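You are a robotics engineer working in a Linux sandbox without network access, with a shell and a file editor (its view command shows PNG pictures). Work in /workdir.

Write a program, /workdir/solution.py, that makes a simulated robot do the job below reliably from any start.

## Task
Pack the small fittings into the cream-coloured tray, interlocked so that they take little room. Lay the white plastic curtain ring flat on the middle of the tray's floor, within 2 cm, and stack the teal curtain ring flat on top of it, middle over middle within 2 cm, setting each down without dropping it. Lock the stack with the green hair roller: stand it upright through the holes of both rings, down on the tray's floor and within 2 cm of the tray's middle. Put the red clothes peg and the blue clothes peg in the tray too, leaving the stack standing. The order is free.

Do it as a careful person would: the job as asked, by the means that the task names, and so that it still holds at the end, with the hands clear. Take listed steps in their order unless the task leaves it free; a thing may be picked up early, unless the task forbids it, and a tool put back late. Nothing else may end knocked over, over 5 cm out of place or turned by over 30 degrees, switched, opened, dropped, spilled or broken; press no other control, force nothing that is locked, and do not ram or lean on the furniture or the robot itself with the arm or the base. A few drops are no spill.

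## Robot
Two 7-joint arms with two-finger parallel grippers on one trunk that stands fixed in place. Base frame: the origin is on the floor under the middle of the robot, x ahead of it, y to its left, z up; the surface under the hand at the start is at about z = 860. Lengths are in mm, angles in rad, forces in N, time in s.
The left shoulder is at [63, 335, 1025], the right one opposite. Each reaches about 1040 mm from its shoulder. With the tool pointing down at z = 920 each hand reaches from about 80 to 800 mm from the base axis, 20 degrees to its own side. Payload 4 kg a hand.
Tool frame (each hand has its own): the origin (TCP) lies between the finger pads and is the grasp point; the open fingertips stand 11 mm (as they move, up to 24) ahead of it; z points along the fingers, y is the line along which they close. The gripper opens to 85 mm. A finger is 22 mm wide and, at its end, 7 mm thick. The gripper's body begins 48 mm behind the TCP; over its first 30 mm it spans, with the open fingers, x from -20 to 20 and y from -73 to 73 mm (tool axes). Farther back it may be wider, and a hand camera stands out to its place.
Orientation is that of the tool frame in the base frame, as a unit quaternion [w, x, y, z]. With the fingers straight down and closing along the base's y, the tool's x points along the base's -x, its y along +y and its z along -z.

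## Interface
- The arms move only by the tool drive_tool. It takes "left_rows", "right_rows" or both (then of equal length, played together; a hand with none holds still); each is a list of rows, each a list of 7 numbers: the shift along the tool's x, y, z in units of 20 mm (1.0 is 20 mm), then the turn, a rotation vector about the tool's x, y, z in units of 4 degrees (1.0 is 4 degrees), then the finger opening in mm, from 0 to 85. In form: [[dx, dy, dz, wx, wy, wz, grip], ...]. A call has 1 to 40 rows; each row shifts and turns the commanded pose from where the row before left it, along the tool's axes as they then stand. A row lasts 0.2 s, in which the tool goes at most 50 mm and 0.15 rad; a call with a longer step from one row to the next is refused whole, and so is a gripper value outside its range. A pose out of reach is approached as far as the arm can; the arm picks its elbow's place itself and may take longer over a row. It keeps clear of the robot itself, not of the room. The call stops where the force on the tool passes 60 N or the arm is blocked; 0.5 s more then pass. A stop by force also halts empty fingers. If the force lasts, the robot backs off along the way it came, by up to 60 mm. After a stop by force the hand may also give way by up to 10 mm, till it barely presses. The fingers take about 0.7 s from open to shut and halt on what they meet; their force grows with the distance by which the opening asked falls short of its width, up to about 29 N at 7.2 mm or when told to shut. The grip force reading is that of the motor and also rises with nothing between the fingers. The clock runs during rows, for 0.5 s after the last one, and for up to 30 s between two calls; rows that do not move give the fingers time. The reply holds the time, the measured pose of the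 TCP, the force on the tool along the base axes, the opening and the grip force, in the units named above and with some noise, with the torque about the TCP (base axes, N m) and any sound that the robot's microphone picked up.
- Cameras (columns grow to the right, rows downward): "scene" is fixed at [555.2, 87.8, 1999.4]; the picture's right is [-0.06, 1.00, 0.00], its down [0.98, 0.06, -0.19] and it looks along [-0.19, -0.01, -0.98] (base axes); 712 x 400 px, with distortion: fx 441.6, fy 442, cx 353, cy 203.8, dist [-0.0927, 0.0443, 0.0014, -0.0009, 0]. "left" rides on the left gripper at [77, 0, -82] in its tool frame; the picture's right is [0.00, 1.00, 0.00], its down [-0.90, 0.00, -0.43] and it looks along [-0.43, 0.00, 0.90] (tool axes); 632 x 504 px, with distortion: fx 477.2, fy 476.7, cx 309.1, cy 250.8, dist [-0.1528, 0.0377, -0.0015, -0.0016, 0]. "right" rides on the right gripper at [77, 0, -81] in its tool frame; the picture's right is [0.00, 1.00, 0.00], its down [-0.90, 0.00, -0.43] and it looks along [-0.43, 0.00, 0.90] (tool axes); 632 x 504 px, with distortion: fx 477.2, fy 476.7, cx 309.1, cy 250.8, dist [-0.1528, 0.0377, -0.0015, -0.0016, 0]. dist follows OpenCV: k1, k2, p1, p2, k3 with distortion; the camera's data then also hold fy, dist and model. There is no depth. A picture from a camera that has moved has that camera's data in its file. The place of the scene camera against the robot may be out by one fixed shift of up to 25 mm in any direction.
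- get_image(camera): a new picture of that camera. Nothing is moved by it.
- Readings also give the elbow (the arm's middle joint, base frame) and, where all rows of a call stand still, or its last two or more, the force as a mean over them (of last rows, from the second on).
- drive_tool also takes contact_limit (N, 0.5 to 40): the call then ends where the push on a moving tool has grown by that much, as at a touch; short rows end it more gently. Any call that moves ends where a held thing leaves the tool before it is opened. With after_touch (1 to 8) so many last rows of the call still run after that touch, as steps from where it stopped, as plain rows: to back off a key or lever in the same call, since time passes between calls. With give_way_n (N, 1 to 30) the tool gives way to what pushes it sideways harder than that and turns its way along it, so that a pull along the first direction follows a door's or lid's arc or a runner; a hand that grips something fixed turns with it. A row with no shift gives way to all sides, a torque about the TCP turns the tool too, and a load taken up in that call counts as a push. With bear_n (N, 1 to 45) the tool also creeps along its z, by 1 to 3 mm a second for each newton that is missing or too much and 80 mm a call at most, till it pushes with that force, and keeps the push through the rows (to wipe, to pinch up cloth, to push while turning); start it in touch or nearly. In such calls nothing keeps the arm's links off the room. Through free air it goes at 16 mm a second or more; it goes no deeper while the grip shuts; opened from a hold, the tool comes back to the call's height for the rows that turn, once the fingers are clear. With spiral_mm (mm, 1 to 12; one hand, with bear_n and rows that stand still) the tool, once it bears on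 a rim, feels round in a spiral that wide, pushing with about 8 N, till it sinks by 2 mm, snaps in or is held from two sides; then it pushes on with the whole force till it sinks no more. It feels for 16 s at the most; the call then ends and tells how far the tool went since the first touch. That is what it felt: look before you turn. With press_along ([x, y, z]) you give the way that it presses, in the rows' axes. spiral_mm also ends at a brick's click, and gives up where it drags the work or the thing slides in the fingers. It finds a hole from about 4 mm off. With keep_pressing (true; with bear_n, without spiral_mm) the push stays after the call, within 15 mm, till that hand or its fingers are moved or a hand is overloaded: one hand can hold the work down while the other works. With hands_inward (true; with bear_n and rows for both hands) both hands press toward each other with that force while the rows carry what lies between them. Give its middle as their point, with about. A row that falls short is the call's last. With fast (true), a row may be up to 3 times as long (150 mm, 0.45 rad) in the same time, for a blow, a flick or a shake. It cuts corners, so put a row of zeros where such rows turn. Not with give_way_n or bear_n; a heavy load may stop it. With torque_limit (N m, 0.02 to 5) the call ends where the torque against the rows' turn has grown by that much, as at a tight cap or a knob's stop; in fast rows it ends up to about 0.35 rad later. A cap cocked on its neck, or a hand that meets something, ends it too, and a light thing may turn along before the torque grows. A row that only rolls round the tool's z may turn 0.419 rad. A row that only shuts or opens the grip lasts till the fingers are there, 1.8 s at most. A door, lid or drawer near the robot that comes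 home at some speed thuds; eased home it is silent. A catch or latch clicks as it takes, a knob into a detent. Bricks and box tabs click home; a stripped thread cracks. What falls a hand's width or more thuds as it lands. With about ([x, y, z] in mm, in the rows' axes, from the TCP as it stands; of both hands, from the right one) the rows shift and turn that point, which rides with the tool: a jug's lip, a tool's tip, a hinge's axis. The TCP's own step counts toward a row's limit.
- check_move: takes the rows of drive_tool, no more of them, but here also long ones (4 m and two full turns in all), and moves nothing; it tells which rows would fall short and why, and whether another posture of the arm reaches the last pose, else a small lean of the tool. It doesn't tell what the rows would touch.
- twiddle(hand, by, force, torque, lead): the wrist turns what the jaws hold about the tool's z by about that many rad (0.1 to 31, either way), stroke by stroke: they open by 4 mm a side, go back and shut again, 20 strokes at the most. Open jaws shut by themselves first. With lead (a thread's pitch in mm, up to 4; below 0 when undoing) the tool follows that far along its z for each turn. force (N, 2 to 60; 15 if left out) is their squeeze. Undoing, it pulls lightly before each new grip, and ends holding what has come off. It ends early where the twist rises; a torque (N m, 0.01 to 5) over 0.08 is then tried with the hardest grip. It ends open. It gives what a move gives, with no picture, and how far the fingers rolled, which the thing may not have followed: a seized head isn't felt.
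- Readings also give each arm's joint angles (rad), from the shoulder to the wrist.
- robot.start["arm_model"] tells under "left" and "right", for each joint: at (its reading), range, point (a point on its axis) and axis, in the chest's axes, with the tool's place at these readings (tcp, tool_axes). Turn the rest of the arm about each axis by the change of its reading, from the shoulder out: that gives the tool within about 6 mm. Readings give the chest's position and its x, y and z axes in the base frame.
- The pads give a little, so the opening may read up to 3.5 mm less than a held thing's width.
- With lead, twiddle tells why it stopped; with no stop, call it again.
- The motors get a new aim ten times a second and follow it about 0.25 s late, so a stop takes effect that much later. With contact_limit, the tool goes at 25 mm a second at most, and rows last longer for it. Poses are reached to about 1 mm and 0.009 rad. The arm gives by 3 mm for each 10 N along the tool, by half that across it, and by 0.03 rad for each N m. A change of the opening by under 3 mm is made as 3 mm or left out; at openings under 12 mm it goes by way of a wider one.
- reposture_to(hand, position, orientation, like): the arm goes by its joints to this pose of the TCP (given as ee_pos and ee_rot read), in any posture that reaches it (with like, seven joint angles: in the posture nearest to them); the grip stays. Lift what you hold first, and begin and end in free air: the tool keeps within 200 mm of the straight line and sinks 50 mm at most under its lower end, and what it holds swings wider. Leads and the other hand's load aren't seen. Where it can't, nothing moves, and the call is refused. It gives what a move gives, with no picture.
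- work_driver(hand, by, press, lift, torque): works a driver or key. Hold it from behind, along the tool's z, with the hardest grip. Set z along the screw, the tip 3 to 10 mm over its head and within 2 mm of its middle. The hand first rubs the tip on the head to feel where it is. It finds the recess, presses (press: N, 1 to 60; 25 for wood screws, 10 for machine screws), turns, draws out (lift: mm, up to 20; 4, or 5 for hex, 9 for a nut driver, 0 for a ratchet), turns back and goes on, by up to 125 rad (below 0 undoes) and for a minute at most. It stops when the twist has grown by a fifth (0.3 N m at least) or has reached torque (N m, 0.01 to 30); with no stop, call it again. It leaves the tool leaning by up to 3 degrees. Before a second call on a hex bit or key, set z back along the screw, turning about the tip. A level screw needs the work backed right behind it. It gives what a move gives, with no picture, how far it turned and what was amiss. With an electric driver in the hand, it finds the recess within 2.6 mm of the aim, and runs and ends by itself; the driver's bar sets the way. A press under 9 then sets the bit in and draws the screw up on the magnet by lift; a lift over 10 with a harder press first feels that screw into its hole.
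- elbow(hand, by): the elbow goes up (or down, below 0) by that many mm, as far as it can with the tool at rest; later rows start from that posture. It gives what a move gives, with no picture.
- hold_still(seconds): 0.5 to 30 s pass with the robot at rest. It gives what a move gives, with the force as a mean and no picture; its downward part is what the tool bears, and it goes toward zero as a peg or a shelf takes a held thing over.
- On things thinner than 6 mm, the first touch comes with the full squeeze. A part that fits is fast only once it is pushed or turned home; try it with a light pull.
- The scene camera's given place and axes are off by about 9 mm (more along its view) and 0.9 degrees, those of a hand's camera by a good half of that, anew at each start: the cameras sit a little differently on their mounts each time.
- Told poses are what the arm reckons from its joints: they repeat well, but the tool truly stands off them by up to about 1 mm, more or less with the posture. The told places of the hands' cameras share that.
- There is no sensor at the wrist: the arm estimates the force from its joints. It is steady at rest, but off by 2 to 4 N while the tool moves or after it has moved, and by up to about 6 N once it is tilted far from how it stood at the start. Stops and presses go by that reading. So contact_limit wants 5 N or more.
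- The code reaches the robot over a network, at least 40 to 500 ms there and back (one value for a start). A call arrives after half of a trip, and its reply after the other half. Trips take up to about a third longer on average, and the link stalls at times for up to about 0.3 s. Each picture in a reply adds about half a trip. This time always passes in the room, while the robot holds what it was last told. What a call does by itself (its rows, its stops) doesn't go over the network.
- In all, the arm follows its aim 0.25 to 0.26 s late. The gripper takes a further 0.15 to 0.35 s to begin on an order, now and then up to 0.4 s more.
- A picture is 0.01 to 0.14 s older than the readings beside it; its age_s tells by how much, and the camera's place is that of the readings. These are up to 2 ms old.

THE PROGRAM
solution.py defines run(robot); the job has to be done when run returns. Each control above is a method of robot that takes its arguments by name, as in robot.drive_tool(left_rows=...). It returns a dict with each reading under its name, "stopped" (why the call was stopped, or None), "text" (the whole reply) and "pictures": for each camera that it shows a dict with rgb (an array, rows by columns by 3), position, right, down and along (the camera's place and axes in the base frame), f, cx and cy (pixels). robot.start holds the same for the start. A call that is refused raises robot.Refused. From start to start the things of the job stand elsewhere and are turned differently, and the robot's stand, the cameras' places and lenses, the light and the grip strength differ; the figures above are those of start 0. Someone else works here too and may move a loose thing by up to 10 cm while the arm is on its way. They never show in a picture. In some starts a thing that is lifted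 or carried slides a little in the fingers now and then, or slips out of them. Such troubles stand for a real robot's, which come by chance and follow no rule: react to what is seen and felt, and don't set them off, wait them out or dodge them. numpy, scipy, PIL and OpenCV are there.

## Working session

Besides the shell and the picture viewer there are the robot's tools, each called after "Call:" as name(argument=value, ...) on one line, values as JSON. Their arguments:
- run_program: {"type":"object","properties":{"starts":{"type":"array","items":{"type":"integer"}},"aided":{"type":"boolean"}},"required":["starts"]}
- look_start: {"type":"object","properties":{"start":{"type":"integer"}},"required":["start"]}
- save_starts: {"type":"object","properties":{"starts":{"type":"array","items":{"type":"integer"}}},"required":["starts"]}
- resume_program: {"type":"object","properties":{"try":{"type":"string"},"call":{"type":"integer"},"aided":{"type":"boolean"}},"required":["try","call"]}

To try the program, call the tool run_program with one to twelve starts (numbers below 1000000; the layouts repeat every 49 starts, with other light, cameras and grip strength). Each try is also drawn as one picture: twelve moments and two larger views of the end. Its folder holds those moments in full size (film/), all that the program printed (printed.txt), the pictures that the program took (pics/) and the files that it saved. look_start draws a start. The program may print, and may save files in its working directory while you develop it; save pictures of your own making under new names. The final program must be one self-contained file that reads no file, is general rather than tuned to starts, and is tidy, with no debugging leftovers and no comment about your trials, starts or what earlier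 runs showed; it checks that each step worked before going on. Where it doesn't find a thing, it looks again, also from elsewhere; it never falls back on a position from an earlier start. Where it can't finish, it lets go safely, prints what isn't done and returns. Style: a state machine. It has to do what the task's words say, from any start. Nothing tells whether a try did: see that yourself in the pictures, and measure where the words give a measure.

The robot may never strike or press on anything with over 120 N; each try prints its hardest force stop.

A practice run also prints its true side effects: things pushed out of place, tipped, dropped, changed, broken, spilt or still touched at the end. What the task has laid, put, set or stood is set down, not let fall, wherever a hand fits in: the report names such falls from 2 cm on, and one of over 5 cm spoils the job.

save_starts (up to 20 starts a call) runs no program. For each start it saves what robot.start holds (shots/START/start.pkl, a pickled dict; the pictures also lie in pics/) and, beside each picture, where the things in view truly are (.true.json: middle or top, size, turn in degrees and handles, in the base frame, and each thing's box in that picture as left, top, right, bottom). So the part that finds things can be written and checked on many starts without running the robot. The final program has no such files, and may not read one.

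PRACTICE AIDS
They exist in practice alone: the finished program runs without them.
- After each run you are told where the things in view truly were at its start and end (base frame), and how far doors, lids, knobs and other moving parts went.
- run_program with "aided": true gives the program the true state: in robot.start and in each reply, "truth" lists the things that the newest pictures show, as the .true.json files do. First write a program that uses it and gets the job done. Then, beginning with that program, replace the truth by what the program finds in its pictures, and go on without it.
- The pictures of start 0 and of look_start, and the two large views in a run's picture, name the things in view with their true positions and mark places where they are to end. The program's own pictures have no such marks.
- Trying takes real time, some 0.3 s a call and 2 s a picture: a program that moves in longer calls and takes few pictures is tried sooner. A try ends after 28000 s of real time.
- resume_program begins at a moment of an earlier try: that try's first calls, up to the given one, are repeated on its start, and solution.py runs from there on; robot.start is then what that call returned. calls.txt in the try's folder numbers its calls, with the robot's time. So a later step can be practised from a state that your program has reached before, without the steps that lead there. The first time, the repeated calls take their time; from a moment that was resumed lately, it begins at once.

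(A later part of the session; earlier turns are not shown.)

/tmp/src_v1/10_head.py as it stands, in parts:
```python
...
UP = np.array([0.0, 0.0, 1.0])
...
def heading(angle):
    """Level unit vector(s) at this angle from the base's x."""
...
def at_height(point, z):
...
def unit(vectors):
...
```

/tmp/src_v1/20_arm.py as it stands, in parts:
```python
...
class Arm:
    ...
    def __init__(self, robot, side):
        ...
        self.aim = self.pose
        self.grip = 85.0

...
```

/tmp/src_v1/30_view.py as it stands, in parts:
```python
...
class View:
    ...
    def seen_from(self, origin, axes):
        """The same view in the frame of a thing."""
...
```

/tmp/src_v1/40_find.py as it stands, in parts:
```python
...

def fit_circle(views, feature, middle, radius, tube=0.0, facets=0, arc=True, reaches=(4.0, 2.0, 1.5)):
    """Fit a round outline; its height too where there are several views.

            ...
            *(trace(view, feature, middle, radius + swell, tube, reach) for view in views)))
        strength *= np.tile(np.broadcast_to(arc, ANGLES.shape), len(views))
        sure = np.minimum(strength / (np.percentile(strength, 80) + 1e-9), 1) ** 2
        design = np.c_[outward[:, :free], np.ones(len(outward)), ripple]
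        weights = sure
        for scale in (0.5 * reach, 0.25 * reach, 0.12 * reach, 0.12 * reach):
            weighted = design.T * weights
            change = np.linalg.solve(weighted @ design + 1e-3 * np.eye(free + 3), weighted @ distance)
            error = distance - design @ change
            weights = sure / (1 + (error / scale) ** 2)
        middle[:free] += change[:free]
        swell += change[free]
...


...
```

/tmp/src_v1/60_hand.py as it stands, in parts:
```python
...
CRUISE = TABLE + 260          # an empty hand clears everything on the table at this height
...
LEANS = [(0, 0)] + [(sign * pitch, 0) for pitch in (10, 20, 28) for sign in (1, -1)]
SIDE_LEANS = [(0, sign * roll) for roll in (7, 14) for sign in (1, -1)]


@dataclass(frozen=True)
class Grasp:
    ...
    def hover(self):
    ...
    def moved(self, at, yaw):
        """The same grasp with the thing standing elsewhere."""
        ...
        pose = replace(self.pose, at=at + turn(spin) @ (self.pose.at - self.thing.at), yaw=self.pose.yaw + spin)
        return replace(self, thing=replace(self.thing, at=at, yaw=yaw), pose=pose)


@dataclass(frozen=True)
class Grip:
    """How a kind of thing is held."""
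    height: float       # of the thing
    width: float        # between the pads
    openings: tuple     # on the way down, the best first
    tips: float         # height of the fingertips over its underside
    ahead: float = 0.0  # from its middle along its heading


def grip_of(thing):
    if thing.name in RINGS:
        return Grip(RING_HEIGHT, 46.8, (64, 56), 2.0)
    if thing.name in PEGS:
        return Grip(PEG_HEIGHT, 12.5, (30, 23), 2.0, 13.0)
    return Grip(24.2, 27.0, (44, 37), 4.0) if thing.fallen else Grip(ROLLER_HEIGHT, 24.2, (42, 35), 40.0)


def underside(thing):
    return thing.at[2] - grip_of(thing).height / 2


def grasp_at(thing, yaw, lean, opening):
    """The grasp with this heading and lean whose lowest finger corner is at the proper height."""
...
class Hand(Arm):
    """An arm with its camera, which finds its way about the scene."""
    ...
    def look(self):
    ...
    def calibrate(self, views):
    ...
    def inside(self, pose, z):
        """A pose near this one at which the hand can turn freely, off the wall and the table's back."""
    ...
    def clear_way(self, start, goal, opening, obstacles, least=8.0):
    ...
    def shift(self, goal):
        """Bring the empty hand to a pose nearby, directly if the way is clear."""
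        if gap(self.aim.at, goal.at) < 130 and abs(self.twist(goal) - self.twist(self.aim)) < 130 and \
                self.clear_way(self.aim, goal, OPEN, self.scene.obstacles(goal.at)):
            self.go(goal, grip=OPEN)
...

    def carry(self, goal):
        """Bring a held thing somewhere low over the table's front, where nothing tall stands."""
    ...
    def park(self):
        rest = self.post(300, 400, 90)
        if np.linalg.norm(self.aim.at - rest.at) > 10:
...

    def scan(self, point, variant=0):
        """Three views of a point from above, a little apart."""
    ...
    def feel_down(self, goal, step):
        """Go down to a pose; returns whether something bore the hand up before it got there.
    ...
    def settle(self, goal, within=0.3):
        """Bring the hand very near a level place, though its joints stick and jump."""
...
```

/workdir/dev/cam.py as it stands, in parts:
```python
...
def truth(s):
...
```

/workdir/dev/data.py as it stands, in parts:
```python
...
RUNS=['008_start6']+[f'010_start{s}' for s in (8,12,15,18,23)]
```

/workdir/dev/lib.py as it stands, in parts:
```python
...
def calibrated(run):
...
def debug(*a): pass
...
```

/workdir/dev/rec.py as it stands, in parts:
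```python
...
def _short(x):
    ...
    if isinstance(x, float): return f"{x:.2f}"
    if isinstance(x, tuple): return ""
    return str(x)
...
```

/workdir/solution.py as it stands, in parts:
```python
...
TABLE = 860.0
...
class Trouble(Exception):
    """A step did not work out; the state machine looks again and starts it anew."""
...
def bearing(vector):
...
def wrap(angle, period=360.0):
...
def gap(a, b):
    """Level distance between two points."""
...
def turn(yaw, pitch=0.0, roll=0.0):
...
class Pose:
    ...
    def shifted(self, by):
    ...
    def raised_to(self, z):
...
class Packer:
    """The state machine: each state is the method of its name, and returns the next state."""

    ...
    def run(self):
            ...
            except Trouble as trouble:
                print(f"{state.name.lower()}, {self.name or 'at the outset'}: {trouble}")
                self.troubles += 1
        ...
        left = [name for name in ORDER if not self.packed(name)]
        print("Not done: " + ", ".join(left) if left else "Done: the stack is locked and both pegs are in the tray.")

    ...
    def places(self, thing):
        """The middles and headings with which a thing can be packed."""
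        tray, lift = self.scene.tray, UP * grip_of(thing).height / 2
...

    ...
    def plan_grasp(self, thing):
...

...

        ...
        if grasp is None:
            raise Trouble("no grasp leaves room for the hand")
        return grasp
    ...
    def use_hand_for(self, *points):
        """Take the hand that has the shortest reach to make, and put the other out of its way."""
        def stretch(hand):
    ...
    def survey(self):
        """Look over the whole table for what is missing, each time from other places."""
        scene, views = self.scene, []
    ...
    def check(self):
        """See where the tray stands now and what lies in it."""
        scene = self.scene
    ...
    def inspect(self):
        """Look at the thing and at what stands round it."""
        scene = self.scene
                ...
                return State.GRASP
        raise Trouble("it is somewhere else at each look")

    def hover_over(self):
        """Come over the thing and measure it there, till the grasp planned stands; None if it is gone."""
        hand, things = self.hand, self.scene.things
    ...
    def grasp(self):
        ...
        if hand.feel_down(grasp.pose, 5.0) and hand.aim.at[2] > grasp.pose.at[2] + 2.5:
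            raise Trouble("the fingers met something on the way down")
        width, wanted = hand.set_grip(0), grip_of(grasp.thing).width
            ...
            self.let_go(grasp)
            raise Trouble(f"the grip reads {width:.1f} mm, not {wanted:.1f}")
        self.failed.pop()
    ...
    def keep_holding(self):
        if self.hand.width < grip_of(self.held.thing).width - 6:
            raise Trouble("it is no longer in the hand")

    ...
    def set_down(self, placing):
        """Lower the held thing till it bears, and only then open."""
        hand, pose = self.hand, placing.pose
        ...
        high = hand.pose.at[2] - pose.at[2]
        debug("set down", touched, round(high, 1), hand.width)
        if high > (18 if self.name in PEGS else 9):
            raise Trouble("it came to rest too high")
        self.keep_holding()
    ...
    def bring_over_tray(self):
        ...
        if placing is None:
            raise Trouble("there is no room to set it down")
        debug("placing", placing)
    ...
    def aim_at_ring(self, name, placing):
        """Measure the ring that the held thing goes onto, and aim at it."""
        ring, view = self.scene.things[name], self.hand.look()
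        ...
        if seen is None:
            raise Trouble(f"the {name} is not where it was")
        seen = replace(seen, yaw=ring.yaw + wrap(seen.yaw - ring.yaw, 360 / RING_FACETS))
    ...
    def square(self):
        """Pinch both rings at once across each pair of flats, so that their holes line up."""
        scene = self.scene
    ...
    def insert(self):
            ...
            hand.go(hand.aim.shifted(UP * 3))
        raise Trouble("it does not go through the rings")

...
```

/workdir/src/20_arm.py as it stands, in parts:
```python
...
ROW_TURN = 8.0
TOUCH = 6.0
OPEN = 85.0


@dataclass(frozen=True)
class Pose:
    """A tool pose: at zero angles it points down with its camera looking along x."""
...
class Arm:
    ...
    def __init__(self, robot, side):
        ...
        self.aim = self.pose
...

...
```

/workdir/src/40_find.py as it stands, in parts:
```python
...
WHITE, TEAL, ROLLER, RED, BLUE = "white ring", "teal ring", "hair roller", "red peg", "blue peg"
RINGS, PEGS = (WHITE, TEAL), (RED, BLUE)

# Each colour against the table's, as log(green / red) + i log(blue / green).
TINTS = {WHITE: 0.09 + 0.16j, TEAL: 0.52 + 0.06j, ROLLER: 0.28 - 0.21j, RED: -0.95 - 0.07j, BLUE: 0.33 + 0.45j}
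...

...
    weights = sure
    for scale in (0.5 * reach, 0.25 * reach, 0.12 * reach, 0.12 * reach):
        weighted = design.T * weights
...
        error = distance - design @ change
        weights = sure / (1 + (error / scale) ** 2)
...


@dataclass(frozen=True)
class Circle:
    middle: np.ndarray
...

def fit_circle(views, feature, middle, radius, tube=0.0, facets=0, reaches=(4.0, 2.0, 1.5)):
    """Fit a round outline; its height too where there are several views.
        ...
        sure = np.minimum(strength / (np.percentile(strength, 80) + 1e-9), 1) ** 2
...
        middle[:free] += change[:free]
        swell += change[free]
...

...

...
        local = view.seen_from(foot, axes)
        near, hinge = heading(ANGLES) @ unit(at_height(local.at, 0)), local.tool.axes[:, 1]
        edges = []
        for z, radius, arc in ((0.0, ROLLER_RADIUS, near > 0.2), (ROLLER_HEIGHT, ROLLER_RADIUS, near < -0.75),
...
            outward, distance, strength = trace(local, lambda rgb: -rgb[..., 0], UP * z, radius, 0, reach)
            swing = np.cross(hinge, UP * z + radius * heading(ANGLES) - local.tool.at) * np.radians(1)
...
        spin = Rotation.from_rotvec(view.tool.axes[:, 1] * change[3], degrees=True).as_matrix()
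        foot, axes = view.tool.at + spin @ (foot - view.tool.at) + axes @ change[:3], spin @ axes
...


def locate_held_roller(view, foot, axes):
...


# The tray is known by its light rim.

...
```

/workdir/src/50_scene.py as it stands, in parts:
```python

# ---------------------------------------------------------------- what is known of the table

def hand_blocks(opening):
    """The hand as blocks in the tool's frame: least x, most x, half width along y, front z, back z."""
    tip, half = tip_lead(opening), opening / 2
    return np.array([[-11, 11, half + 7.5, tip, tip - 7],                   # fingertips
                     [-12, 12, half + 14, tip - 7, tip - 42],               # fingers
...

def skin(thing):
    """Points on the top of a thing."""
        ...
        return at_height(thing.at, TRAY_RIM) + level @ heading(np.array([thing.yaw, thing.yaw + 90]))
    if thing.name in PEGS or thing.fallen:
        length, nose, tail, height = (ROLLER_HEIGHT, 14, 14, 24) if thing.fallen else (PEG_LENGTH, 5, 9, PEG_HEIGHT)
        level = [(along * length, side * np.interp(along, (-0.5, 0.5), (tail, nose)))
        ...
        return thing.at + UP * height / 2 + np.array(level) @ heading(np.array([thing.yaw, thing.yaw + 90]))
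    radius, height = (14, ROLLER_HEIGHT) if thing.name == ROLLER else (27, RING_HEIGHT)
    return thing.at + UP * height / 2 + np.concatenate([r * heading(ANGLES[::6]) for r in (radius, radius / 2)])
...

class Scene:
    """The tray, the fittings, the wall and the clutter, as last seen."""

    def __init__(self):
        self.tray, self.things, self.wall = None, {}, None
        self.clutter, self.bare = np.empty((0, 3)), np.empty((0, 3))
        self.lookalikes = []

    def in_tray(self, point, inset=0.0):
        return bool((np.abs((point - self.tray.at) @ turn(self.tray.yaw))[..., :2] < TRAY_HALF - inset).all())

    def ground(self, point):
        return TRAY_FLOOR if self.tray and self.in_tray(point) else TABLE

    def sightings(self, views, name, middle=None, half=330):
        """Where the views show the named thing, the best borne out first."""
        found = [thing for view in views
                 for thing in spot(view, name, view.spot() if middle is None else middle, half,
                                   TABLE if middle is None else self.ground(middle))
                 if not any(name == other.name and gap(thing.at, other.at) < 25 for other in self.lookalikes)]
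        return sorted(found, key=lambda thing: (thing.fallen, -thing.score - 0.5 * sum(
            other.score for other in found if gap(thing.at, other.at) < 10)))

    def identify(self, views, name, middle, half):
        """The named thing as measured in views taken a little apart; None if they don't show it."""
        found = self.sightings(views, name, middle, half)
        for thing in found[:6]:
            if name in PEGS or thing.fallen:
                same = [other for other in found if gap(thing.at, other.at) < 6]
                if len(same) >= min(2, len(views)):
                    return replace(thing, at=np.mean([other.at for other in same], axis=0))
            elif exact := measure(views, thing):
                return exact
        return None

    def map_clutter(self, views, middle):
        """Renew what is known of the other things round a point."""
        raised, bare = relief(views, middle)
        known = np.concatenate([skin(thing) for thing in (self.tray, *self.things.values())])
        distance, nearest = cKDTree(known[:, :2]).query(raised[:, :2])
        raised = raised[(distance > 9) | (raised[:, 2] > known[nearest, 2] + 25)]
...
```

```bash
cd /workdir && python3 - <<'E'
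p='src/40_find.py'; s=open(p).read()
a=s.index("def locate_held_roller"); b=s.index("# The tray is known by")
s=s[:a]+'''def fit_held_roller(view, foot, axes):
    """Settle a guess of the held roller onto its foot's near edge, its head's far edge and its bore.

    It may have slid and swung between the pads.  Returns the share of the edges found, the foot and the axes."""
    for reach in (4.0, 3.0, 1.5, 1.2):
        local = view.seen_from(foot, axes)
        near, hinge = heading(ANGLES) @ unit(at_height(local.at, 0)), local.tool.axes[:, 1]
        edges = []
        for z, radius, arc in ((0.0, ROLLER_RADIUS, near > 0.2), (ROLLER_HEIGHT, ROLLER_RADIUS, near < -0.75),
                               (ROLLER_HEIGHT, ROLLER_BORE, np.abs(near) <= 1)):
            outward, distance, strength = trace(local, lambda rgb: -rgb[..., 0], UP * z, radius, 0, reach)
            swing = np.cross(hinge, UP * z + radius * heading(ANGLES) - local.tool.at) * np.radians(1)
            sure = np.minimum(strength / (np.percentile(strength[arc], 60) + 1e-9), 1) ** 2 / arc.sum()
            edges.append(np.c_[outward, (outward * swing).sum(1), distance, sure][arc])
        table = np.concatenate(edges)
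        change, _ = robust_fit(table[:, :4], table[:, 4], table[:, 5], reach)
        spin = Rotation.from_rotvec(view.tool.axes[:, 1] * change[3], degrees=True).as_matrix()
        foot, axes = view.tool.at + spin @ (foot - view.tool.at) + axes @ change[:3], spin @ axes
    return np.mean([np.mean(np.abs(edge[:, 4] - edge[:, :4] @ change) < 0.35) for edge in edges]), foot, axes


def locate_held_roller(view, foot, axes):
    """The held roller's foot and axes in the tool's frame, from a guess of them; None if it isn't made out."""
    view, tool = copy(view), view.tool
    view.opening = OPEN
    share, foot, axes = max((fit_held_roller(view, tool.at + tool.axes @ foot + ahead * heading(tool.yaw) - down * UP,
                                             tool.axes @ axes)
                             for ahead, down in product((0, 4, -4), (0, 5, 10))), key=lambda fit: fit[0])
    debug("held", share)
    return ((foot - tool.at) @ tool.axes, tool.axes.T @ axes) if share > 0.75 else None


'''+s[b:]
s=s.replace('''        design = np.c_[outward[:, :free], np.ones(len(outward)), ripple]
        weights = sure
        for scale in (0.5 * reach, 0.25 * reach, 0.12 * reach, 0.12 * reach):
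            weighted = design.T * weights
            change = np.linalg.solve(weighted @ design + 1e-3 * np.eye(free + 3), weighted @ distance)
            error = distance - design @ change
            weights = sure / (1 + (error / scale) ** 2)
''','''        change, error = robust_fit(np.c_[outward[:, :free], np.ones(len(outward)), ripple], distance, sure, reach)
''')
s=s.replace('''@dataclass(frozen=True)
class Circle:''','''def robust_fit(design, distance, sure, reach):
    """A linear fit to traced edges that heeds stray ones less and less; returns it with its errors."""
    weights = sure
    for scale in (0.5 * reach, 0.25 * reach, 0.12 * reach, 0.12 * reach):
        weighted = design.T * weights
        change = np.linalg.solve(weighted @ design + 1e-3 * np.eye(design.shape[1]), weighted @ distance)
        error = distance - design @ change
        weights = sure / (1 + (error / scale) ** 2)
    return change, error


@dataclass(frozen=True)
class Circle:''')
s=s.replace("facets=0, arc=True, reaches","facets=0, reaches").replace("        strength *= np.tile(np.broadcast_to(arc, ANGLES.shape), len(views))\n","")
open(p,'w').write(s)
p='src/50_scene.py'; s=open(p).read(); s=s.replace("OPEN = 85.0\n\n\n",""); open(p,'w').write(s)
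p='src/20_arm.py'; s=open(p).read(); s=s.replace("TOUCH = 6.0\n","TOUCH = 6.0\nOPEN = 85.0\n").replace("self.grip = 85.0","self.grip = OPEN"); open(p,'w').write(s)
E
cat > /tmp/h2.py <<'E'
from lib import *
import lib
lib.debug=lambda *a: print('   ',*a,end='')
o=calibrated('011_start0')
D={d['i']:d for d in o}
for i,pitch in ((358,0),(405,0),(452,0),(492,-10),(522,0),(526,0),(528,0)):
    v=D[i]['view']; t=v.tool
    g=grasp_at(Thing(ROLLER,np.array([0,0,891.])),0,(pitch,0),42)
    foot=(g.thing.at-UP*31-g.pose.at)@g.pose.axes
    print(i)
    for off in ([0,0,0],[4,0,0],[-4,0,-8]):
        t0=time.time(); r=locate_held_roller(v,foot+off,g.pose.axes.T)
        print('      ->',r and (r[0]-foot, round(np.degrees((g.pose.axes@r[1])[0,2]),2)),round(time.time()-t0,2))
E
dev/py /tmp/h2.py
```

```text
358
    held 0.9405982905982905      -> (array([-0.49, -0.37, -0.02]), np.float64(0.66)) 0.21
    held 0.9405982905982905      -> (array([-0.49, -0.37, -0.02]), np.float64(0.66)) 0.24
    held 0.9405982905982905      -> (array([-0.49, -0.37, -0.02]), np.float64(0.66)) 0.23
405
    held 0.9349358974358974      -> (array([-0.24, -0.96,  0.27]), np.float64(0.35)) 0.22
    held 0.9289529914529915      -> (array([-0.17, -0.96,  0.08]), np.float64(0.17)) 0.21
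    held 0.9335470085470085      -> (array([-0.3 , -0.96,  0.44]), np.float64(0.5)) 0.2
452
    held 0.9967948717948718      -> (array([ 0.52,  1.17, -0.2 ]), np.float64(0.29)) 0.21
    held 0.9967948717948718      -> (array([ 0.59,  1.18, -0.49]), np.float64(0.02)) 0.22
    held 0.9967948717948718      -> (array([ 0.52,  1.17, -0.2 ]), np.float64(0.29)) 0.21
492
    held 0.9208333333333334      -> (array([-1.27,  0.48, -0.01]), np.float64(0.08)) 0.23
    held 0.791468253968254      -> (array([ 0.36,  0.58, -6.48]), np.float64(-8.45)) 0.23
    held 0.9222222222222222      -> (array([-1.27,  0.48, -0.01]), np.float64(0.08)) 0.22
522
    held 1.0      -> (array([-2.38, -0.39,  0.23]), np.float64(0.28)) 0.21
    held 1.0      -> (array([-2.38, -0.39,  0.22]), np.float64(0.28)) 0.22
    held 1.0      -> (array([-2.37, -0.39,  0.19]), np.float64(0.25)) 0.21
526
    held 0.9323717948717949      -> (array([-3.04,  0.46,  0.17]), np.float64(0.37)) 0.22
    held 0.5897588522588523      -> None 0.22
    held 0.9355769230769231      -> (array([-3.04,  0.46,  0.17]), np.float64(0.37)) 0.23
528
    held 0.6258547008547009      -> None 0.21
    held 0.5063325563325564      -> None 0.21
    held 0.6258547008547009      -> None 0.21
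```

```bash
cd /workdir && python3 - <<'E'
p='src/40_find.py'; s=open(p).read()
s=s.replace("product((0, 4, -4), (0, 5, 10))","product((0, 4, -4, 8, -8), (0, 5, 10))")
open(p,'w').write(s)

p='src/50_scene.py'; s=open(p).read()
a=s.index("    if thing.name in PEGS or thing.fallen:\n        length, nose"); b=s.index("    radius, height = (14")
s=s[:a]+'''    if is_long(thing):
        length, tail, nose = long_shape(thing.name)
        level = [(along * length, side * np.interp(along, (-0.5, 0.5), (tail, nose)))
                 for along, side in product(np.linspace(-0.5, 0.5, 17), (-1, 0, 1))]
        top = thing.at + UP * (12 if thing.name == ROLLER else PEG_HEIGHT / 2)
        return top + np.array(level) @ heading(np.array([thing.yaw, thing.yaw + 90]))
'''+s[b:]
s=s.replace('''def skin(thing):''','''def is_long(thing):
    return thing.name in PEGS or (thing.name == ROLLER and thing.fallen)


def skin(thing):''')
a=s.index("class Scene:")
s=s[:a]+'''class Scene:
    """The tray, the fittings, the wall and the clutter, as last seen."""

    def __init__(self):
        self.tray, self.things, self.wall = None, {}, None
        self.missing = set(TINTS)           # never seen, or no longer where last seen
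        self.refuted = []                   # sightings that a closer look did not bear out
        self.clutter, self.bare = np.empty((0, 3)), np.empty((0, 3))

    def note(self, thing):
        self.things[thing.name] = thing
        self.missing.discard(thing.name)

    def in_tray(self, points, inset=0.0):
        return (np.abs((points - self.tray.at) @ turn(self.tray.yaw))[..., :2] < TRAY_HALF - inset).all(-1)

    def ground(self, point):
        return TRAY_FLOOR if self.tray and self.in_tray(point) else TABLE

    def sightings(self, views, name, middle=None, half=330):
        """Where the views show the named thing, the best borne out first."""
        found = [thing for view in views
                 for thing in spot(view, name, view.spot() if middle is None else middle, half,
                                   TABLE if middle is None else self.ground(middle))
                 if thing.at[0] > TABLE_FRONT]

        def doubt(thing):
            refuted = sum(other.name == name and gap(thing.at, other.at) < 25 for other in self.refuted)
            support = sum(other.score for other in found if gap(thing.at, other.at) < 10)
            return refuted if middle is None else 0, thing.fallen, -thing.score - 0.2 * min(support, 3 * thing.score)

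        return sorted(found, key=doubt)

    def identify(self, views, name, middle):
        """The named thing as measured in views taken a little apart; None if they don't show it."""
        found = self.sightings(views, name, middle, 170)
        for thing in found[:6]:
            if not is_long(thing) and (exact := measure(views, thing)):
                return exact
            same = [other for other in found if gap(thing.at, other.at) < 6]
            mean = replace(thing, at=np.mean([other.at for other in same], axis=0))
            if len(same) > 1 and is_long(thing):
                return mean
            if len(same) > 1 and name in RINGS and self.in_tray(thing.at, 20):
                return replace(mean, fallen=True)
        return None

    def covered(self, name):
        """Whether something that is packed later lies over the place where this thing was."""
        tops = [skin(self.things[other]) for other in ORDER[ORDER.index(name) + 1:] if other not in self.missing]
        return any(cKDTree(top[:, :2]).query(skin(self.things[name])[:, :2])[0].min() < 6 for top in tops)

    def map_clutter(self, views, middle):
        """Renew what is known of the other things round a point."""
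        raised, bare = relief(views, middle)
        known = np.concatenate([skin(self.tray), *(skin(thing) for name, thing in self.things.items()
                                                   if name not in self.missing)])
        distance, nearest = cKDTree(known[:, :2]).query(raised[:, :2])
        raised = raised[((distance > 9) | (raised[:, 2] > known[nearest, 2] + 25)) & ~self.in_tray(raised, -8)]
        renewed = np.all([view.shows(self.clutter) for view in views], axis=0) & \\
            (np.abs(views[0].onto(self.clutter, TABLE) - middle)[:, :2] < 160).all(1)
        self.clutter = thinned(np.r_[self.clutter[~renewed], raised])
        self.bare = thinned(np.r_[self.bare, bare * [1, 1, 0]], 10.0)

    def obstacles(self, but=()):
        """Points in all that stands on the table."""
        tops = np.concatenate([self.clutter, skin(self.tray),
                               *(skin(thing) for name, thing in self.things.items() if name not in but)])
        tall = tops[tops[:, 2] > TABLE + 100]
        points = np.concatenate([tops - UP * z for z in range(0, 90, 15)] + [tall + UP * z for z in (40, 80, 120)])
        return thinned(points[points[:, 2] > TABLE])

    def free_spots(self, shoulder, but):
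        """Places that were seen bare all round, those with most room and in easiest reach first."""
        grid = np.array(list(product(range(280, 500, 40), range(-440, 480, 40), [TABLE])))
        bare = cKDTree(self.bare[:, :2]).query_ball_point(grid[:, :2], 50, return_length=True)
        room = cKDTree(self.obstacles(but)[:, :2]).query(grid[:, :2])[0]
        cost = np.abs(np.linalg.norm((grid - shoulder)[:, :2], axis=1) - 380) - 2 * np.minimum(room, 170)
        free = (bare > 55) & (room > 60) & ~self.in_tray(grid) & (grid[:, 1] > self.wall + 200)
        return grid[free][np.argsort(cost[free])[:8]]

    def room(self, pose, opening, obstacles):
        """The least distance from the hand to the obstacles and the wall."""
        x0, x1, half, front, back = hand_blocks(opening).T[..., None]
        local = (obstacles - pose.at) @ pose.axes
        x, y, z = local[(np.abs(local[:, :2]) < 140).all(1) & (local[:, 2] < 50)].T
        outside = np.array([np.maximum(x0 - x, x - x1), np.abs(y) - half, np.maximum(z - front, back - z)])
        distance = np.linalg.norm(np.maximum(outside, 0), axis=0) + np.minimum(outside.max(0), 0)
        a, b, c = pose.axes[1]
        rightmost = pose.at[1] + (np.minimum(a * x0, a * x1) - abs(b) * half + np.minimum(c * front, c * back)).min()
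        return min(distance.min(initial=np.inf), rightmost - self.wall)
'''
s=s.replace("# ---------------------------------------------------------------- what is known of the table\n\n","# ---------------------------------------------------------------- what is known of the table\n\nTABLE_FRONT = 160.0           # the table begins no nearer than this\n\n\n")
open(p,'w').write(s)

p='src/40_find.py'; s=open(p).read()
s=s.replace("RINGS, PEGS = (WHITE, TEAL), (RED, BLUE)\n","RINGS, PEGS = (WHITE, TEAL), (RED, BLUE)\nORDER = (*PEGS, *RINGS, ROLLER)\n")
open(p,'w').write(s)

p='src/60_hand.py'; s=open(p).read()
s=s.replace('''SIDE_LEANS = [(0, sign * roll) for roll in (7, 14) for sign in (1, -1)]
''','''SIDE_LEANS = [(0, sign * roll) for roll in (7, 14) for sign in (1, -1)]
SLANT = 55.0                  # the lean at which a lying roller is taken to be stood up
''')
s=s.replace('''        return replace(self, thing=replace(self.thing, at=at, yaw=yaw), pose=pose)

''','''        return replace(self, thing=replace(self.thing, at=at, yaw=yaw), pose=pose)

    def stood_up(self):
        """The same grasp with a lying roller swung onto the end that the fingers point to."""
        pose = replace(self.pose, pitch=self.pose.pitch - 90)
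        middle = at_height(self.thing.at, underside(self.thing) + ROLLER_HEIGHT / 2)
        pose = replace(pose, at=middle + pose.axes @ self.pose.axes.T @ (self.pose.at - self.thing.at))
        return replace(self, thing=replace(self.thing, at=middle, fallen=False), pose=pose)

''')
a=s.index("    height: float       # of the thing"); b=s.index("def underside")
s=s[:a]+'''    height: float       # of the thing
    width: float        # between the pads
    widths: tuple       # the least and the most that a good grip reads
    openings: tuple     # on the way down, the best first
    tips: float = 2.0   # height of the fingertips over its underside
    ahead: float = 0.0  # from its middle along its heading


def grip_of(thing):
    if thing.name in PEGS:
        return Grip(PEG_HEIGHT, 12.5, (8.0, 16.0), (30, 23), ahead=13.0)
    if thing.name in RINGS:
        return Grip(RING_HEIGHT, 54.0, (43.0, 56.0), (72, 64)) if thing.fallen else \\
            Grip(RING_HEIGHT, 46.8, (44.0, 47.9), (64, 56))
    return Grip(24.2, 28.0, (22.0, 30.0), (46, 38), 2.5, 12.0) if thing.fallen else \\
        Grip(ROLLER_HEIGHT, 24.2, (22.0, 24.9), (42, 35), 40.0)


'''+s[b:]
s=s.replace("self.scene.obstacles(goal.at)","self.scene.obstacles()")
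s=s.replace("rest = self.post(300, 400, 90)","rest = self.post(260, 420, 180)")
open(p,'w').write(s)
E
cat > src/70_job.py <<'E'


# ---------------------------------------------------------------- the job

PEG_PLACE = 56.0              # from the tray's middle toward its ends
SURVEYS = ([(360, 380, 90), (440, 380, 90), (480, 300, 180), (430, 60, 90), (480, 230, 15)],
           [(300, 120, 180), (300, 400, 150), (540, 400, 60), (540, 90, 0), (450, 200, 270)])
MOST_SURVEYS, MOST_SEARCHES, MOST_TRIES, MOST_TROUBLES = 12, 3, 9, 25


class State(Enum):
    UNFOLD = auto()
    SURVEY = auto()
    CHECK = auto()
    CHOOSE = auto()
    INSPECT = auto()
    GRASP = auto()
    PLACE = auto()
    SQUARE = auto()
    INSERT = auto()
    STAND_UP = auto()
    PUT_ASIDE = auto()
    RECOVER = auto()
    FINISH = auto()
    DONE = auto()


class Packer:
    """The state machine: each state is the method of its name, and returns the next state."""

    def __init__(self, robot):
        self.scene = Scene()
        self.hands = [Hand(robot, side, self.scene) for side in ("left", "right")]
        self.hand = self.hands[0]
        self.name = None                    # the thing in work
        self.in_the_way = False             # it has to leave the tray before the packing goes on
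        self.held = None                    # its grasp, as it was made
        self.laid = {}                      # the things as they were set down in the tray
        self.felt = []                      # headings and widths of the grips on the roller
        self.failed = []                    # tool poses that did not work
        self.squared = False
        self.tries, self.searches = dict.fromkeys(ORDER, 0), dict.fromkeys(ORDER, 0)
        self.surveys = self.troubles = 0

    def run(self):
        state = State.UNFOLD
        while state is not State.DONE:
            try:
                debug(state.name, self.name)
                state = getattr(self, state.name.lower())()
            except Trouble as trouble:
                debug("trouble", trouble)
                print(f"{state.name.lower()}, {self.name or 'at the outset'}: {trouble}")
                self.troubles += 1
                state = State.DONE if self.troubles > MOST_TROUBLES + 3 else \
                    State.FINISH if self.troubles >= MOST_TROUBLES or state is State.FINISH else State.RECOVER
        left = [name for name in ORDER if not self.packed(name)]
        print("Not done: " + ", ".join(left) if left else "Done: the stack is locked and both pegs are in the tray.")

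    # What is done, and where things belong.

    def packed(self, name):
        scene, things = self.scene, self.scene.things
        if scene.tray is None or name in scene.missing or things[name].fallen:
            return False
        thing = things[name]
        if name in PEGS:
            clear = min(gap(point, scene.tray.at) for point in skin(thing)) > 41 or self.packed(WHITE)
            return bool(scene.in_tray(skin(thing)).all() and clear)
        level = underside(thing) - TRAY_FLOOR
        if name == WHITE:
            return gap(thing.at, scene.tray.at) < (15 if TEAL in self.laid else 7) and abs(level) < 6
        if name == TEAL:
            return self.packed(WHITE) and gap(thing.at, things[WHITE].at) < 6 and abs(level - RING_HEIGHT) < 6
        return self.packed(TEAL) and gap(thing.at, things[TEAL].at) < 5 and abs(level) < 6

    def places(self, thing):
        """The middles and headings with which a thing can be packed."""
        scene, tray = self.scene, self.scene.tray
        lift = UP * grip_of(thing).height / 2
        if thing.name in PEGS:
            ends = [tray.at + lift + side * PEG_PLACE * heading(tray.yaw + 90) for side in (1, -1)]
            others = [point for name in PEGS if name != thing.name and name in scene.things
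                      for point in skin(scene.things[name])]
            free = max(ends, key=lambda end: min((gap(end, point) for point in others), default=0))
            ends = [end for end in ends if end is free or all(gap(end, point) > 60 for point in others)]
            return [(end, tray.yaw + spin) for end in ends for spin in (0, 180)]
        if thing.name == WHITE:
            return [(tray.at + lift, yaw) for yaw in range(0, 360, 20)]
        below = scene.things[WHITE if thing.name == TEAL else TEAL]
        level = TRAY_FLOOR + (RING_HEIGHT if thing.name == TEAL else 0)
        return [(at_height(below.at, level) + lift, below.yaw + spin) for spin in range(0, 360, 60)]

    def places_aside(self, thing):
        """The middles and headings with which a thing can be laid on the table."""
        spots = list(self.scene.free_spots(self.hand.shoulder, but=(thing.name,)))
        if not thing.fallen and not self.scene.in_tray(thing.at):
            spots.append(at_height(thing.at, TABLE))
        return [(at + UP * grip_of(thing).height / 2, thing.yaw + spin) for at in spots for spin in range(0, 360, 30)]

    # Planning.

    def best(self, options, obstacles, follow_up=lambda grasp: True):
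        """Of (grasp, cost) pairs, the one that leaves room and suits the arm best; None if there is none."""
        hand, rated = self.hand, []
        for grasp, cost in options:
            if hand.reaches(grasp.pose) and hand.reaches(grasp.hover):
                room = min(self.scene.room(grasp.pose, grasp.opening, obstacles),
                           self.scene.room(grasp.hover, OPEN, obstacles))
                cost += 3 * max(10 - room, 0) + 10 * max(2 - room, 0)
                cost += 0.02 * abs(hand.twist(grasp.pose) - hand.twist(hand.aim))
                cost += 15 * sum(gap(pose.at, grasp.pose.at) < 15 and abs(wrap(pose.yaw - grasp.pose.yaw)) < 20
                                 for pose in self.failed)
                rated.append((cost, replace(grasp, room=room)))
        rated.sort(key=lambda pair: pair[0])
        return next((grasp for _, grasp in rated if grasp.room > -5 and follow_up(grasp)), None)

    def plan_placing(self, grasp, places, obstacles, follow_up=lambda grasp: True):
        release = grip_of(grasp.thing).width + 9
        return self.best([(replace(grasp.moved(at, yaw), opening=release), 0) for at, yaw in places],
                         obstacles, follow_up)

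    def plan_standing_up(self, roller, obstacles):
        """A slanted grasp of a lying roller that leaves room to swing it upright where it is."""
        hand = self.hand

        def can_swing(grasp):
            stood = grasp.stood_up()
            ways = [(hand.inside(grasp.hover, CRUISE), grasp.hover), (grasp.hover, stood.hover),
                    (stood.hover, stood.pose), (stood.hover, hand.inside(stood.hover, CRUISE))]
            return grasp.room > 8 and all(hand.clear_way(*way, OPEN, obstacles) for way in ways)

        ends = [replace(roller, yaw=roller.yaw + spin) for spin in (0, 180)]
        options = [(grasp_at(end, end.yaw, (SLANT, 0), grip_of(end).openings[0]), 0) for end in ends]
        return None if self.scene.in_tray(roller.at, -30) else self.best(options, obstacles, can_swing)

    def plan_grasp(self, thing):
        """The best grasp from which the thing can be brought where it has to go."""
        hand, openings = self.hand, grip_of(thing).openings
        obstacles = self.scene.obstacles(but=(thing.name,))
        if is_long(thing):
            if thing.fallen and (slanted := self.plan_standing_up(thing, obstacles)):
                return slanted
            turns = [(replace(thing, yaw=thing.yaw + skew), spin, abs(skew))
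                     for skew in (0, 15, -15) for spin in (0, 180)]
        else:
            turned = replace(thing, yaw=self.roller_corner(thing)) if thing.name == ROLLER else thing
            turns = [(turned, spin, 0) for spin in range(0, 360, 20 if thing.fallen else 60)]
        leans = LEANS + (SIDE_LEANS if thing.name in PEGS else [])
        options = [(grasp_at(turned, turned.yaw + spin, lean, opening),
                    cost + 0.5 * abs(lean[0]) + abs(lean[1]) + 0.4 * (openings[0] - opening))
                   for (turned, spin, cost), lean, opening in product(turns, leans, openings)]
        places = self.places_aside(thing) if self.in_the_way or thing.fallen else self.places(thing)
        at_places = self.scene.obstacles(but=(thing.name, *RINGS))

        def can_go_on(grasp):
            ways_out = (hand.inside(grasp.hover, z) for z in (grasp.hover.at[2], CRUISE))
            return all(hand.clear_way(grasp.hover, way, OPEN, obstacles, min(grasp.room - 1, 8)) for way in ways_out) \
                and self.plan_placing(grasp, places, at_places)

        grasp = self.best(options, obstacles, can_go_on)
        if grasp is None:
            raise Trouble("no grasp leaves room for the hand")
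        return grasp

    def roller_corner(self, roller):
        """The roller is six-sided to the touch: the heading of a corner that fits the widths felt."""
        corners = np.arange(0.0, 60.0, 0.75)
        misfits = 0.007 * wrap(corners, 7.5) ** 2
        for age, (spin, width) in enumerate(reversed(self.felt)):
            off_flat = np.abs(wrap(spin - corners, 60))
            misfits += 0.7 ** age * (28 * np.cos(np.radians(30 - off_flat)) - width) ** 2
        return roller.yaw + corners[misfits.argmin()]

    def use_hand_for(self, *points):
        """Take the hand that has the shortest reach to make, and put the other out of its way."""
        def stretch(hand):
            reaches = [gap(point, hand.shoulder) for point in points]
            return max(reaches) + 0.3 * reaches[0]

        self.hand, other = sorted(self.hands, key=stretch)
        other.park()

    # Steps that the states share.

    def renew(self, views, middle, names):
        """Renew the named things from a scan; those that have left the place count as missing."""
        scene = self.scene
        for name in reversed(names):
            seen, laid = scene.identify(views, name, middle), self.laid.get(name)
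            if seen and laid and name in RINGS and gap(seen.at, laid.at) < 10:
                seen = tracked(laid, seen)
            if seen and not (seen.fallen and name in RINGS and name in scene.things and scene.covered(name)):
                scene.note(seen)
            elif name not in scene.missing and gap(scene.things[name].at, middle) < 100 and not scene.covered(name):
                scene.missing.add(name)
                scene.refuted.append(scene.things[name])

    def levelled(self, thing):
        """The thing at the nearest height at which things can lie there."""
        ground = self.scene.ground(thing.at)
        off = min((ground + step - underside(thing) for step in (0, RING_HEIGHT, 2 * RING_HEIGHT)), key=abs)
        return replace(thing, at=thing.at + UP * off)

    def look_closely(self, thing):
        """Measure a thing that lies near its known place from where the hand is; None if it isn't there."""
        thing, view = self.levelled(thing), self.hand.look()
        found = [other for other in spot(view, thing.name, thing.at, 70, underside(thing))
                 if gap(other.at, thing.at) < 15 and not other.fallen]
        if thing.name in PEGS:
            return found[0] if found else None
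        seen = measure([view], found[0] if found else thing)
        if seen and (thing.name == ROLLER or thing.name in self.laid):
            return tracked(thing, seen)
        return seen

    def hover_over(self):
        """Come over the thing and measure it there, till the grasp planned stands; None if it is gone."""
        hand, things = self.hand, self.scene.things
        grasp = self.plan_grasp(self.levelled(things[self.name]))
        for _ in range(4):
            hand.shift(grasp.hover)
            seen = None if grasp.thing.fallen else self.look_closely(things[self.name])
            if seen is None:
                return grasp if grasp.thing.fallen or self.tries[self.name] % 3 == 0 else None
            things[self.name] = seen
            last, grasp = grasp, self.plan_grasp(seen)
            if gap(last.pose.at, grasp.pose.at) < 8 and abs(wrap(last.pose.yaw - grasp.pose.yaw)) < 10:
                return grasp
        hand.shift(grasp.hover)
        return grasp

    def holding(self):
        return self.held is not None and self.hand.width > 0.5 * grip_of(self.held.thing).width

    def keep_holding(self):
        if not self.holding():
            raise Trouble("it is no longer in the hand")

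    def let_go(self, grasp):
        hand = self.hand
        hand.set_grip(grasp.opening)
        self.held = None
        hand.go(hand.aim.raised_to(max(grasp.hover.at[2], hand.aim.at[2] + 30)), step=15.0)

    def set_down(self, placing):
        """Lower the held thing till it bears, and only then open."""
        hand, pose = self.hand, placing.pose
        self.failed.append(pose)
        if not hand.feel_down(pose.shifted(UP * 12), 5.0):
            hand.settle(pose.shifted(UP * 10), 0.6)
            if not hand.feel_down(hand.aim.raised_to(pose.at[2] - 16), 1.5):
                raise Trouble("nothing bears it")
        high = hand.pose.at[2] - pose.at[2]
        debug("set down", high, hand.width)
        if high > (20 if placing.thing.fallen or placing.thing.name == ROLLER else 10):
            raise Trouble("it came to rest too high")
        self.keep_holding()
        self.failed.pop()
        self.scene.note(placing.thing)
        self.let_go(placing)

    def carry_to(self, places, follow_up=lambda placing: True):
        placing = self.plan_placing(self.held, places, self.scene.obstacles(but=(self.name, *RINGS)), follow_up)
        if placing is None:
            raise Trouble("there is no room to set it down")
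        debug("placing", placing)
        self.hand.carry(placing.hover)
        self.keep_holding()
        return placing

    def aim_at_ring(self, name, placing):
        """Measure the ring that the held thing goes onto, and aim at it."""
        ring = self.levelled(self.scene.things[name])
        seen = measure([self.hand.look()], ring)
        if seen is None:
            raise Trouble(f"the {name} is not where it was")
        seen = tracked(ring, seen)
        self.scene.note(seen)
        debug("aim", seen.at - ring.at, seen.yaw - ring.yaw)
        return placing.moved(at_height(seen.at, placing.thing.at[2]),
                             placing.thing.yaw + wrap(seen.yaw - placing.thing.yaw, 60))

    def roller_in_hand(self, hover):
        """The held roller's foot and axes in the tool's frame: seen against a plain background if one is found."""
        hand, held = self.hand, self.held
        foot = (held.thing.at - UP * ROLLER_HEIGHT / 2 - held.pose.at) @ held.pose.axes
        for way in (90, 270, 180, 45):
            beside = hover.shifted(70 * heading(hover.yaw + way))
            if hand.reaches(beside):
                hand.go(beside)
                if found := locate_held_roller(hand.look(), foot, held.pose.axes.T):
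                    debug("foot", found[0] - foot)
                    return found
        return foot, held.pose.axes.T

    def feel_through(self, pose, spacing):
        """Feel the roller down through both holes, trying beside the aim while it stands on a ring."""
        hand, level, attempt = self.hand, 2 * RING_HEIGHT + 4, 0
        for _ in range(24):
            beside = spacing * np.sqrt(attempt) * heading(137.5 * attempt)
            hand.settle(pose.shifted(beside + UP * (level + 2.5)))
            hand.feel_down(hand.aim.raised_to(pose.at[2] - 6), 1.5)
            last, level = level, hand.pose.at[2] - pose.at[2]
            debug("try", attempt, beside, hand.pose.at - pose.at)
            self.keep_holding()
            if level < RING_HEIGHT / 2:
                return True
            hand.go(hand.aim.shifted(UP * 3))
            attempt += 1
            if level < 1.5 * RING_HEIGHT < last:
                pose, attempt = pose.shifted(beside), 1
            elif attempt > 7 and level > 1.5 * RING_HEIGHT:
                break
        return False

    # The states.

    def unfold(self):
        for hand in self.hands:
            hand.unfold()
            hand.park()
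        return State.SURVEY

    def survey(self):
        """Look over the whole table for what is missing, each time from other places."""
        scene, views = self.scene, []
        if self.surveys >= MOST_SURVEYS:
            return State.FINISH
        posts = SURVEYS[self.surveys % 2]
        self.surveys += 1
        for hand in self.hands:
            hand.park()
        for self.hand in self.hands:
            hand, own = self.hand, []
            for post in posts:
                hand.go(hand.post(*post))
                hand.straighten()
                own.append(hand.look())
            hand.park()
            if not hand.calibrated:
                hand.calibrate(own)
            if scene.wall is None and hand.side == "right" and posts is SURVEYS[0]:
                scene.wall = find_wall(*own[:2])
            views += own
        scene.tray = find_tray(views, (420, 0), 430) or scene.tray
        for name in list(scene.missing):
            if found := scene.sightings(views, name):
                scene.note(found[0])
        debug("wall", scene.wall, scene.tray, *scene.things.values())
        calibrated = all(hand.calibrated for hand in self.hands) or self.surveys > 2
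        return State.CHECK if scene.tray and scene.wall and calibrated else State.SURVEY

    def check(self):
        """See where the tray stands now and what lies in it."""
        scene = self.scene
        if gap(scene.tray.at, self.hand.shoulder) > 560 or not self.name:
            self.use_hand_for(scene.tray.at)
        for variant in range(3):
            aimed = scene.tray.at
            views = self.hand.scan(aimed, variant)
            tray = find_tray(views, aimed, 260)
            scene.tray = tray or scene.tray
            if tray and gap(tray.at, aimed) < 25 and tray.score > 0.7:
                break
        if tray is None:
            return State.SURVEY
        self.renew(views, tray.at, ORDER)
        scene.map_clutter(views, tray.at)
        debug("tray", tray, *(t for t in scene.things.values() if scene.in_tray(t.at)), scene.missing)
        return State.CHOOSE

    def choose(self):
        """Take the first thing that is still to be set down in its place, or what lies in its way."""
        scene = self.scene
        for name in ORDER:
            if self.packed(name) and (name in self.laid or self.tries[name] >= 4):
                continue
            if self.tries[name] >= MOST_TRIES or (name in scene.missing and self.searches[name] >= MOST_SEARCHES):
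                if name in PEGS:
                    continue
                break
            strays = [other for other in (ROLLER, TEAL) if ORDER.index(other) > ORDER.index(name)
                      and other not in scene.missing and self.tries[other] < MOST_TRIES
                      and scene.in_tray(scene.things[other].at) and not self.packed(other)]
            self.name, self.in_the_way = (strays + [name])[0], bool(strays)
            if self.name in scene.missing:
                self.searches[name] += 1
                return State.SURVEY
            if self.name == ROLLER and not (self.squared or self.in_the_way or scene.things[ROLLER].fallen):
                return State.SQUARE
            self.tries[self.name] += 1
            return State.INSPECT
        return State.FINISH

    def inspect(self):
        """Look at the thing and at what stands round it."""
        scene = self.scene
        for _ in range(3):
            aimed = scene.things[self.name].at
            self.use_hand_for(aimed, scene.tray.at)
            views = self.hand.scan(aimed, self.tries[self.name] - 1)
            self.renew(views, aimed, [self.name])
            if self.name in scene.missing:
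                return State.CHOOSE
            if gap(scene.things[self.name].at, aimed) < 30:
                scene.map_clutter(views, aimed)
                self.felt = []
                return State.GRASP
        raise Trouble("it is somewhere else at each look")

    def grasp(self):
        hand, scene = self.hand, self.scene
        grasp = self.hover_over()
        if grasp is None:
            return State.CHOOSE
        debug("grasp", grasp)
        hand.go(grasp.hover, grip=grasp.opening)
        hand.set_grip(grasp.opening)
        self.failed.append(grasp.pose)
        if hand.feel_down(grasp.pose, 5.0) and hand.aim.at[2] > grasp.pose.at[2] + 2.5:
            if hand.aim.at[2] > grasp.pose.at[2] + 16 or not scene.in_tray(grasp.thing.at):
                raise Trouble("the fingers met something on the way down")
            hand.go(hand.aim.shifted(UP * 3))
        width, (least, most) = hand.set_grip(0), grip_of(grasp.thing).widths
        debug("width", width)
        if not least < width < most:
            self.let_go(grasp)
            if self.name == ROLLER and most <= width < 29 and len(self.felt) < 6:
                self.felt.append((grasp.pose.yaw - scene.things[ROLLER].yaw, width))
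                self.failed.pop()
                return State.GRASP
            raise Trouble(f"the grip reads {width:.1f} mm")
        self.failed.pop()
        tool = hand.pose
        across = tool.axes[:, 1]
        centred = grasp.thing.at + at_height(across, 0) * ((tool.at - grasp.pose.at) @ across)
        self.held = replace(grasp, thing=replace(grasp.thing, at=centred), pose=replace(grasp.pose, at=tool.at))
        self.laid.pop(self.name, None)
        self.squared = self.squared and self.name not in RINGS
        hand.go(self.held.hover, step=15.0)
        self.keep_holding()
        if grasp.pose.pitch == SLANT:
            return State.STAND_UP
        if self.in_the_way or grasp.thing.fallen:
            return State.PUT_ASIDE
        return State.INSERT if self.name == ROLLER else State.PLACE

    def place(self):
        placing = self.carry_to(self.places(self.held.thing))
        if self.name == TEAL:
            placing = self.aim_at_ring(WHITE, placing)
            self.hand.go(placing.hover)
        self.set_down(placing)
        self.laid[self.name] = placing.thing
        return State.CHECK

    def square(self):
        """Pinch both rings at once across each pair of flats, so that their holes line up."""
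        scene, hand = self.scene, self.hand
        white, teal = scene.things[WHITE], scene.things[TEAL]
        stack = replace(teal, at=at_height((white.at + teal.at) / 2, TRAY_FLOOR + RING_HEIGHT / 2))
        first = bearing(teal.at - white.at) + 90
        first += wrap(stack.yaw - first, 60)
        obstacles = scene.obstacles(but=RINGS)
        self.squared = True
        for spin in (0, 60, 120):
            pinch = self.best([(grasp_at(stack, first + spin + half_turn, lean, opening),
                                0.5 * abs(lean[0]) + 2 * (60 - opening))
                               for half_turn, lean, opening in product((0, 180), LEANS, (60, 55))], obstacles)
            if pinch is None or pinch.room < 0:
                continue
            hand.shift(pinch.hover)
            hand.set_grip(pinch.opening)
            if hand.feel_down(pinch.pose, 5.0) and hand.aim.at[2] > pinch.pose.at[2] + 2.5:
                hand.go(pinch.hover, step=15.0)
                continue
            hand.set_grip(0)
            debug("pinch", hand.width, hand.pose.at - pinch.pose.at, pinch.room)
            self.let_go(pinch)
            for ring in (white, teal):
                scene.note(replace(ring, at=at_height(stack.at, ring.at[2])))
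        return State.CHECK

    def insert(self):
        hand = self.hand
        placing = self.carry_to(self.places(self.held.thing))
        for spacing in (0.45, 0.6, 0.85):
            foot, axes = self.roller_in_hand(placing.hover)
            hand.go(placing.hover, placing.pose.shifted(UP * 45))
            self.keep_holding()
            placing = self.aim_at_ring(TEAL, placing)
            tilt = np.degrees(np.arcsin((placing.pose.axes @ axes)[:, 2] @ heading(placing.pose.yaw)))
            pose = replace(placing.pose, pitch=placing.pose.pitch - (tilt if abs(tilt) > 1.5 else 0))
            pose = replace(pose, at=at_height(placing.thing.at, TRAY_FLOOR) - pose.axes @ foot)
            if self.feel_through(pose, spacing):
                self.scene.note(placing.thing)
                self.laid[ROLLER] = placing.thing
                self.let_go(placing)
                return State.CHECK
            hand.go(hand.aim.raised_to(placing.hover.at[2]), step=10.0)
        self.squared = False
        raise Trouble("it does not go through the rings")

    def stand_up(self):
        """Swing the roller, which was taken at a slant, upright and stand it where it lay."""
        self.held = self.held.stood_up()
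        self.hand.go(self.held.hover)
        self.keep_holding()
        self.set_down(self.held)
        return State.CHOOSE

    def put_aside(self):
        """Lay the held thing on the table; a lying roller so that it can be stood up there."""
        thing = self.held.thing
        obstacles = self.scene.obstacles(but=(self.name,))
        placing = self.carry_to(self.places_aside(thing), lambda laying: thing.name != ROLLER or not thing.fallen
                                or self.plan_standing_up(laying.thing, obstacles))
        self.set_down(placing)
        return State.CHECK

    def recover(self):
        """Get rid of what is still held, or note where it was lost, and look again."""
        hand, held = self.hand, self.held
        if held:
            hand.set_grip(0)
            still_held = self.holding()
            hand.go(hand.aim.raised_to(max(held.hover.at[2], hand.aim.at[2])), step=15.0)
            if still_held:
                return State.PUT_ASIDE
            self.scene.note(replace(held.thing, at=at_height(hand.aim.at, held.thing.at[2])))
            self.held = None
        return State.CHECK if self.scene.tray and self.scene.wall else State.SURVEY

    def finish(self):
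        """Set down whatever is still held right where the hand is, and take both hands away."""
        hand = self.hand
        if self.holding():
            hand.feel_down(hand.aim.raised_to(TABLE), 3.0)
            self.let_go(self.held)
        for hand in self.hands:
            hand.park()
        return State.DONE


def run(robot):
    Packer(robot).run()
E
sed -i 's/    if isinstance(x, tuple): return ""/    if isinstance(x, set): return "missing="+",".join(x) if x else ""/' dev/rec.py
dev/build.sh rec && python3 -m pyflakes solution.py 2>/dev/null | head
cat > /tmp/det.py <<'E'
from lib import *
from cam import truth
def names(s):
    T=truth(s); R=[t for t in T if t['name']=='curtain ring']; P=[t for t in T if t['name']=='clothes peg']
    return {'ring':[t['centre'] for t in R],'peg':[t['centre'] for t in P],'roller':[t['centre'] for t in T if 'roller' in t['name']]}
for run in RUNS+['011_start0','011_start25']:
    s=int(run.split('start')[1]); o=calibrated(run); N=names(s%49)
    o=o[:10] if run>'011' else [d for d in o if d['view'].tool.at[2]>1100][:12]
    print(run,len(o)); t0=time.time()
    for name in ORDER:
        kind=name.split()[-1]; good=[]; bad=[]
        for d in o:
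            for th in spot(d['view'],name,d['view'].spot(),330):
                e=min(gap(th.at,c) for c in N[kind])
                (good if e<12 else bad).append(f"{th.score:.2f}{'F' if th.fallen else ''}"+(f"@{th.at[0]:.0f},{th.at[1]:.0f}" if e>=12 else ''))
        print('  ',name,' '.join(good),' BAD:' if bad else '',' '.join(bad))
    print('  ',round(time.time()-t0),'s')
E
dev/py /tmp/det.py
```

```text
1658 solution.py
008_start6 12
   red peg   
   blue peg 0.90 0.93 0.91 0.90 0.90 0.90  
   white ring 0.55 0.59 0.57 0.59  
   teal ring   
   hair roller 1.74  
   10 s
010_start8 12
   red peg 0.93  
   blue peg 0.91  BAD: 0.71@617,451
   white ring 0.55 0.55 0.54 0.56 0.54 0.55  
   teal ring 0.69 0.65 0.67 0.69  
   hair roller 2.35  
   9 s
010_start12 12
   red peg 0.92  
   blue peg 0.91 0.93 0.92 0.93  
   white ring 0.46 0.33 0.50 0.49 0.48  
   teal ring 0.76  
   hair roller 1.69  
   9 s
010_start15 12
   red peg 0.90 0.90 0.90  
   blue peg 0.90 0.92 0.90  
   white ring 0.54 0.37 0.55 0.54 0.56  
   teal ring 0.53 0.63  
   hair roller 1.56 2.18 1.75 1.44  
   9 s
010_start18 12
   red peg 0.92  
   blue peg 0.89 0.88  
   white ring 0.45 0.55 0.53 0.56  
   teal ring 0.68 0.67 0.72 0.73  
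   hair roller 1.85 1.84  
   9 s
010_start23 12
   red peg 0.89  
   blue peg   BAD: 0.80@234,375
   white ring 0.55 0.57 0.54 0.53  
   teal ring 0.74 0.73 0.73  
   hair roller 1.58 1.58 1.49 1.52  
   8 s
011_start0 10
   red peg 0.87 0.87 0.92 0.88  
   blue peg 0.88 0.84  
   white ring 0.45 0.55 0.55  
   teal ring 0.73 0.72  
   hair roller 0.68 1.84  
   7 s
011_start25 10
   red peg 0.90 0.85 0.81  
   blue peg 0.85 0.90 0.89 0.90  BAD: 0.80@247,-128
   white ring 0.50  
   teal ring 0.71 0.71 0.63 0.60 0.65  
   hair roller 1.70 1.74 1.42  
   7 s
```

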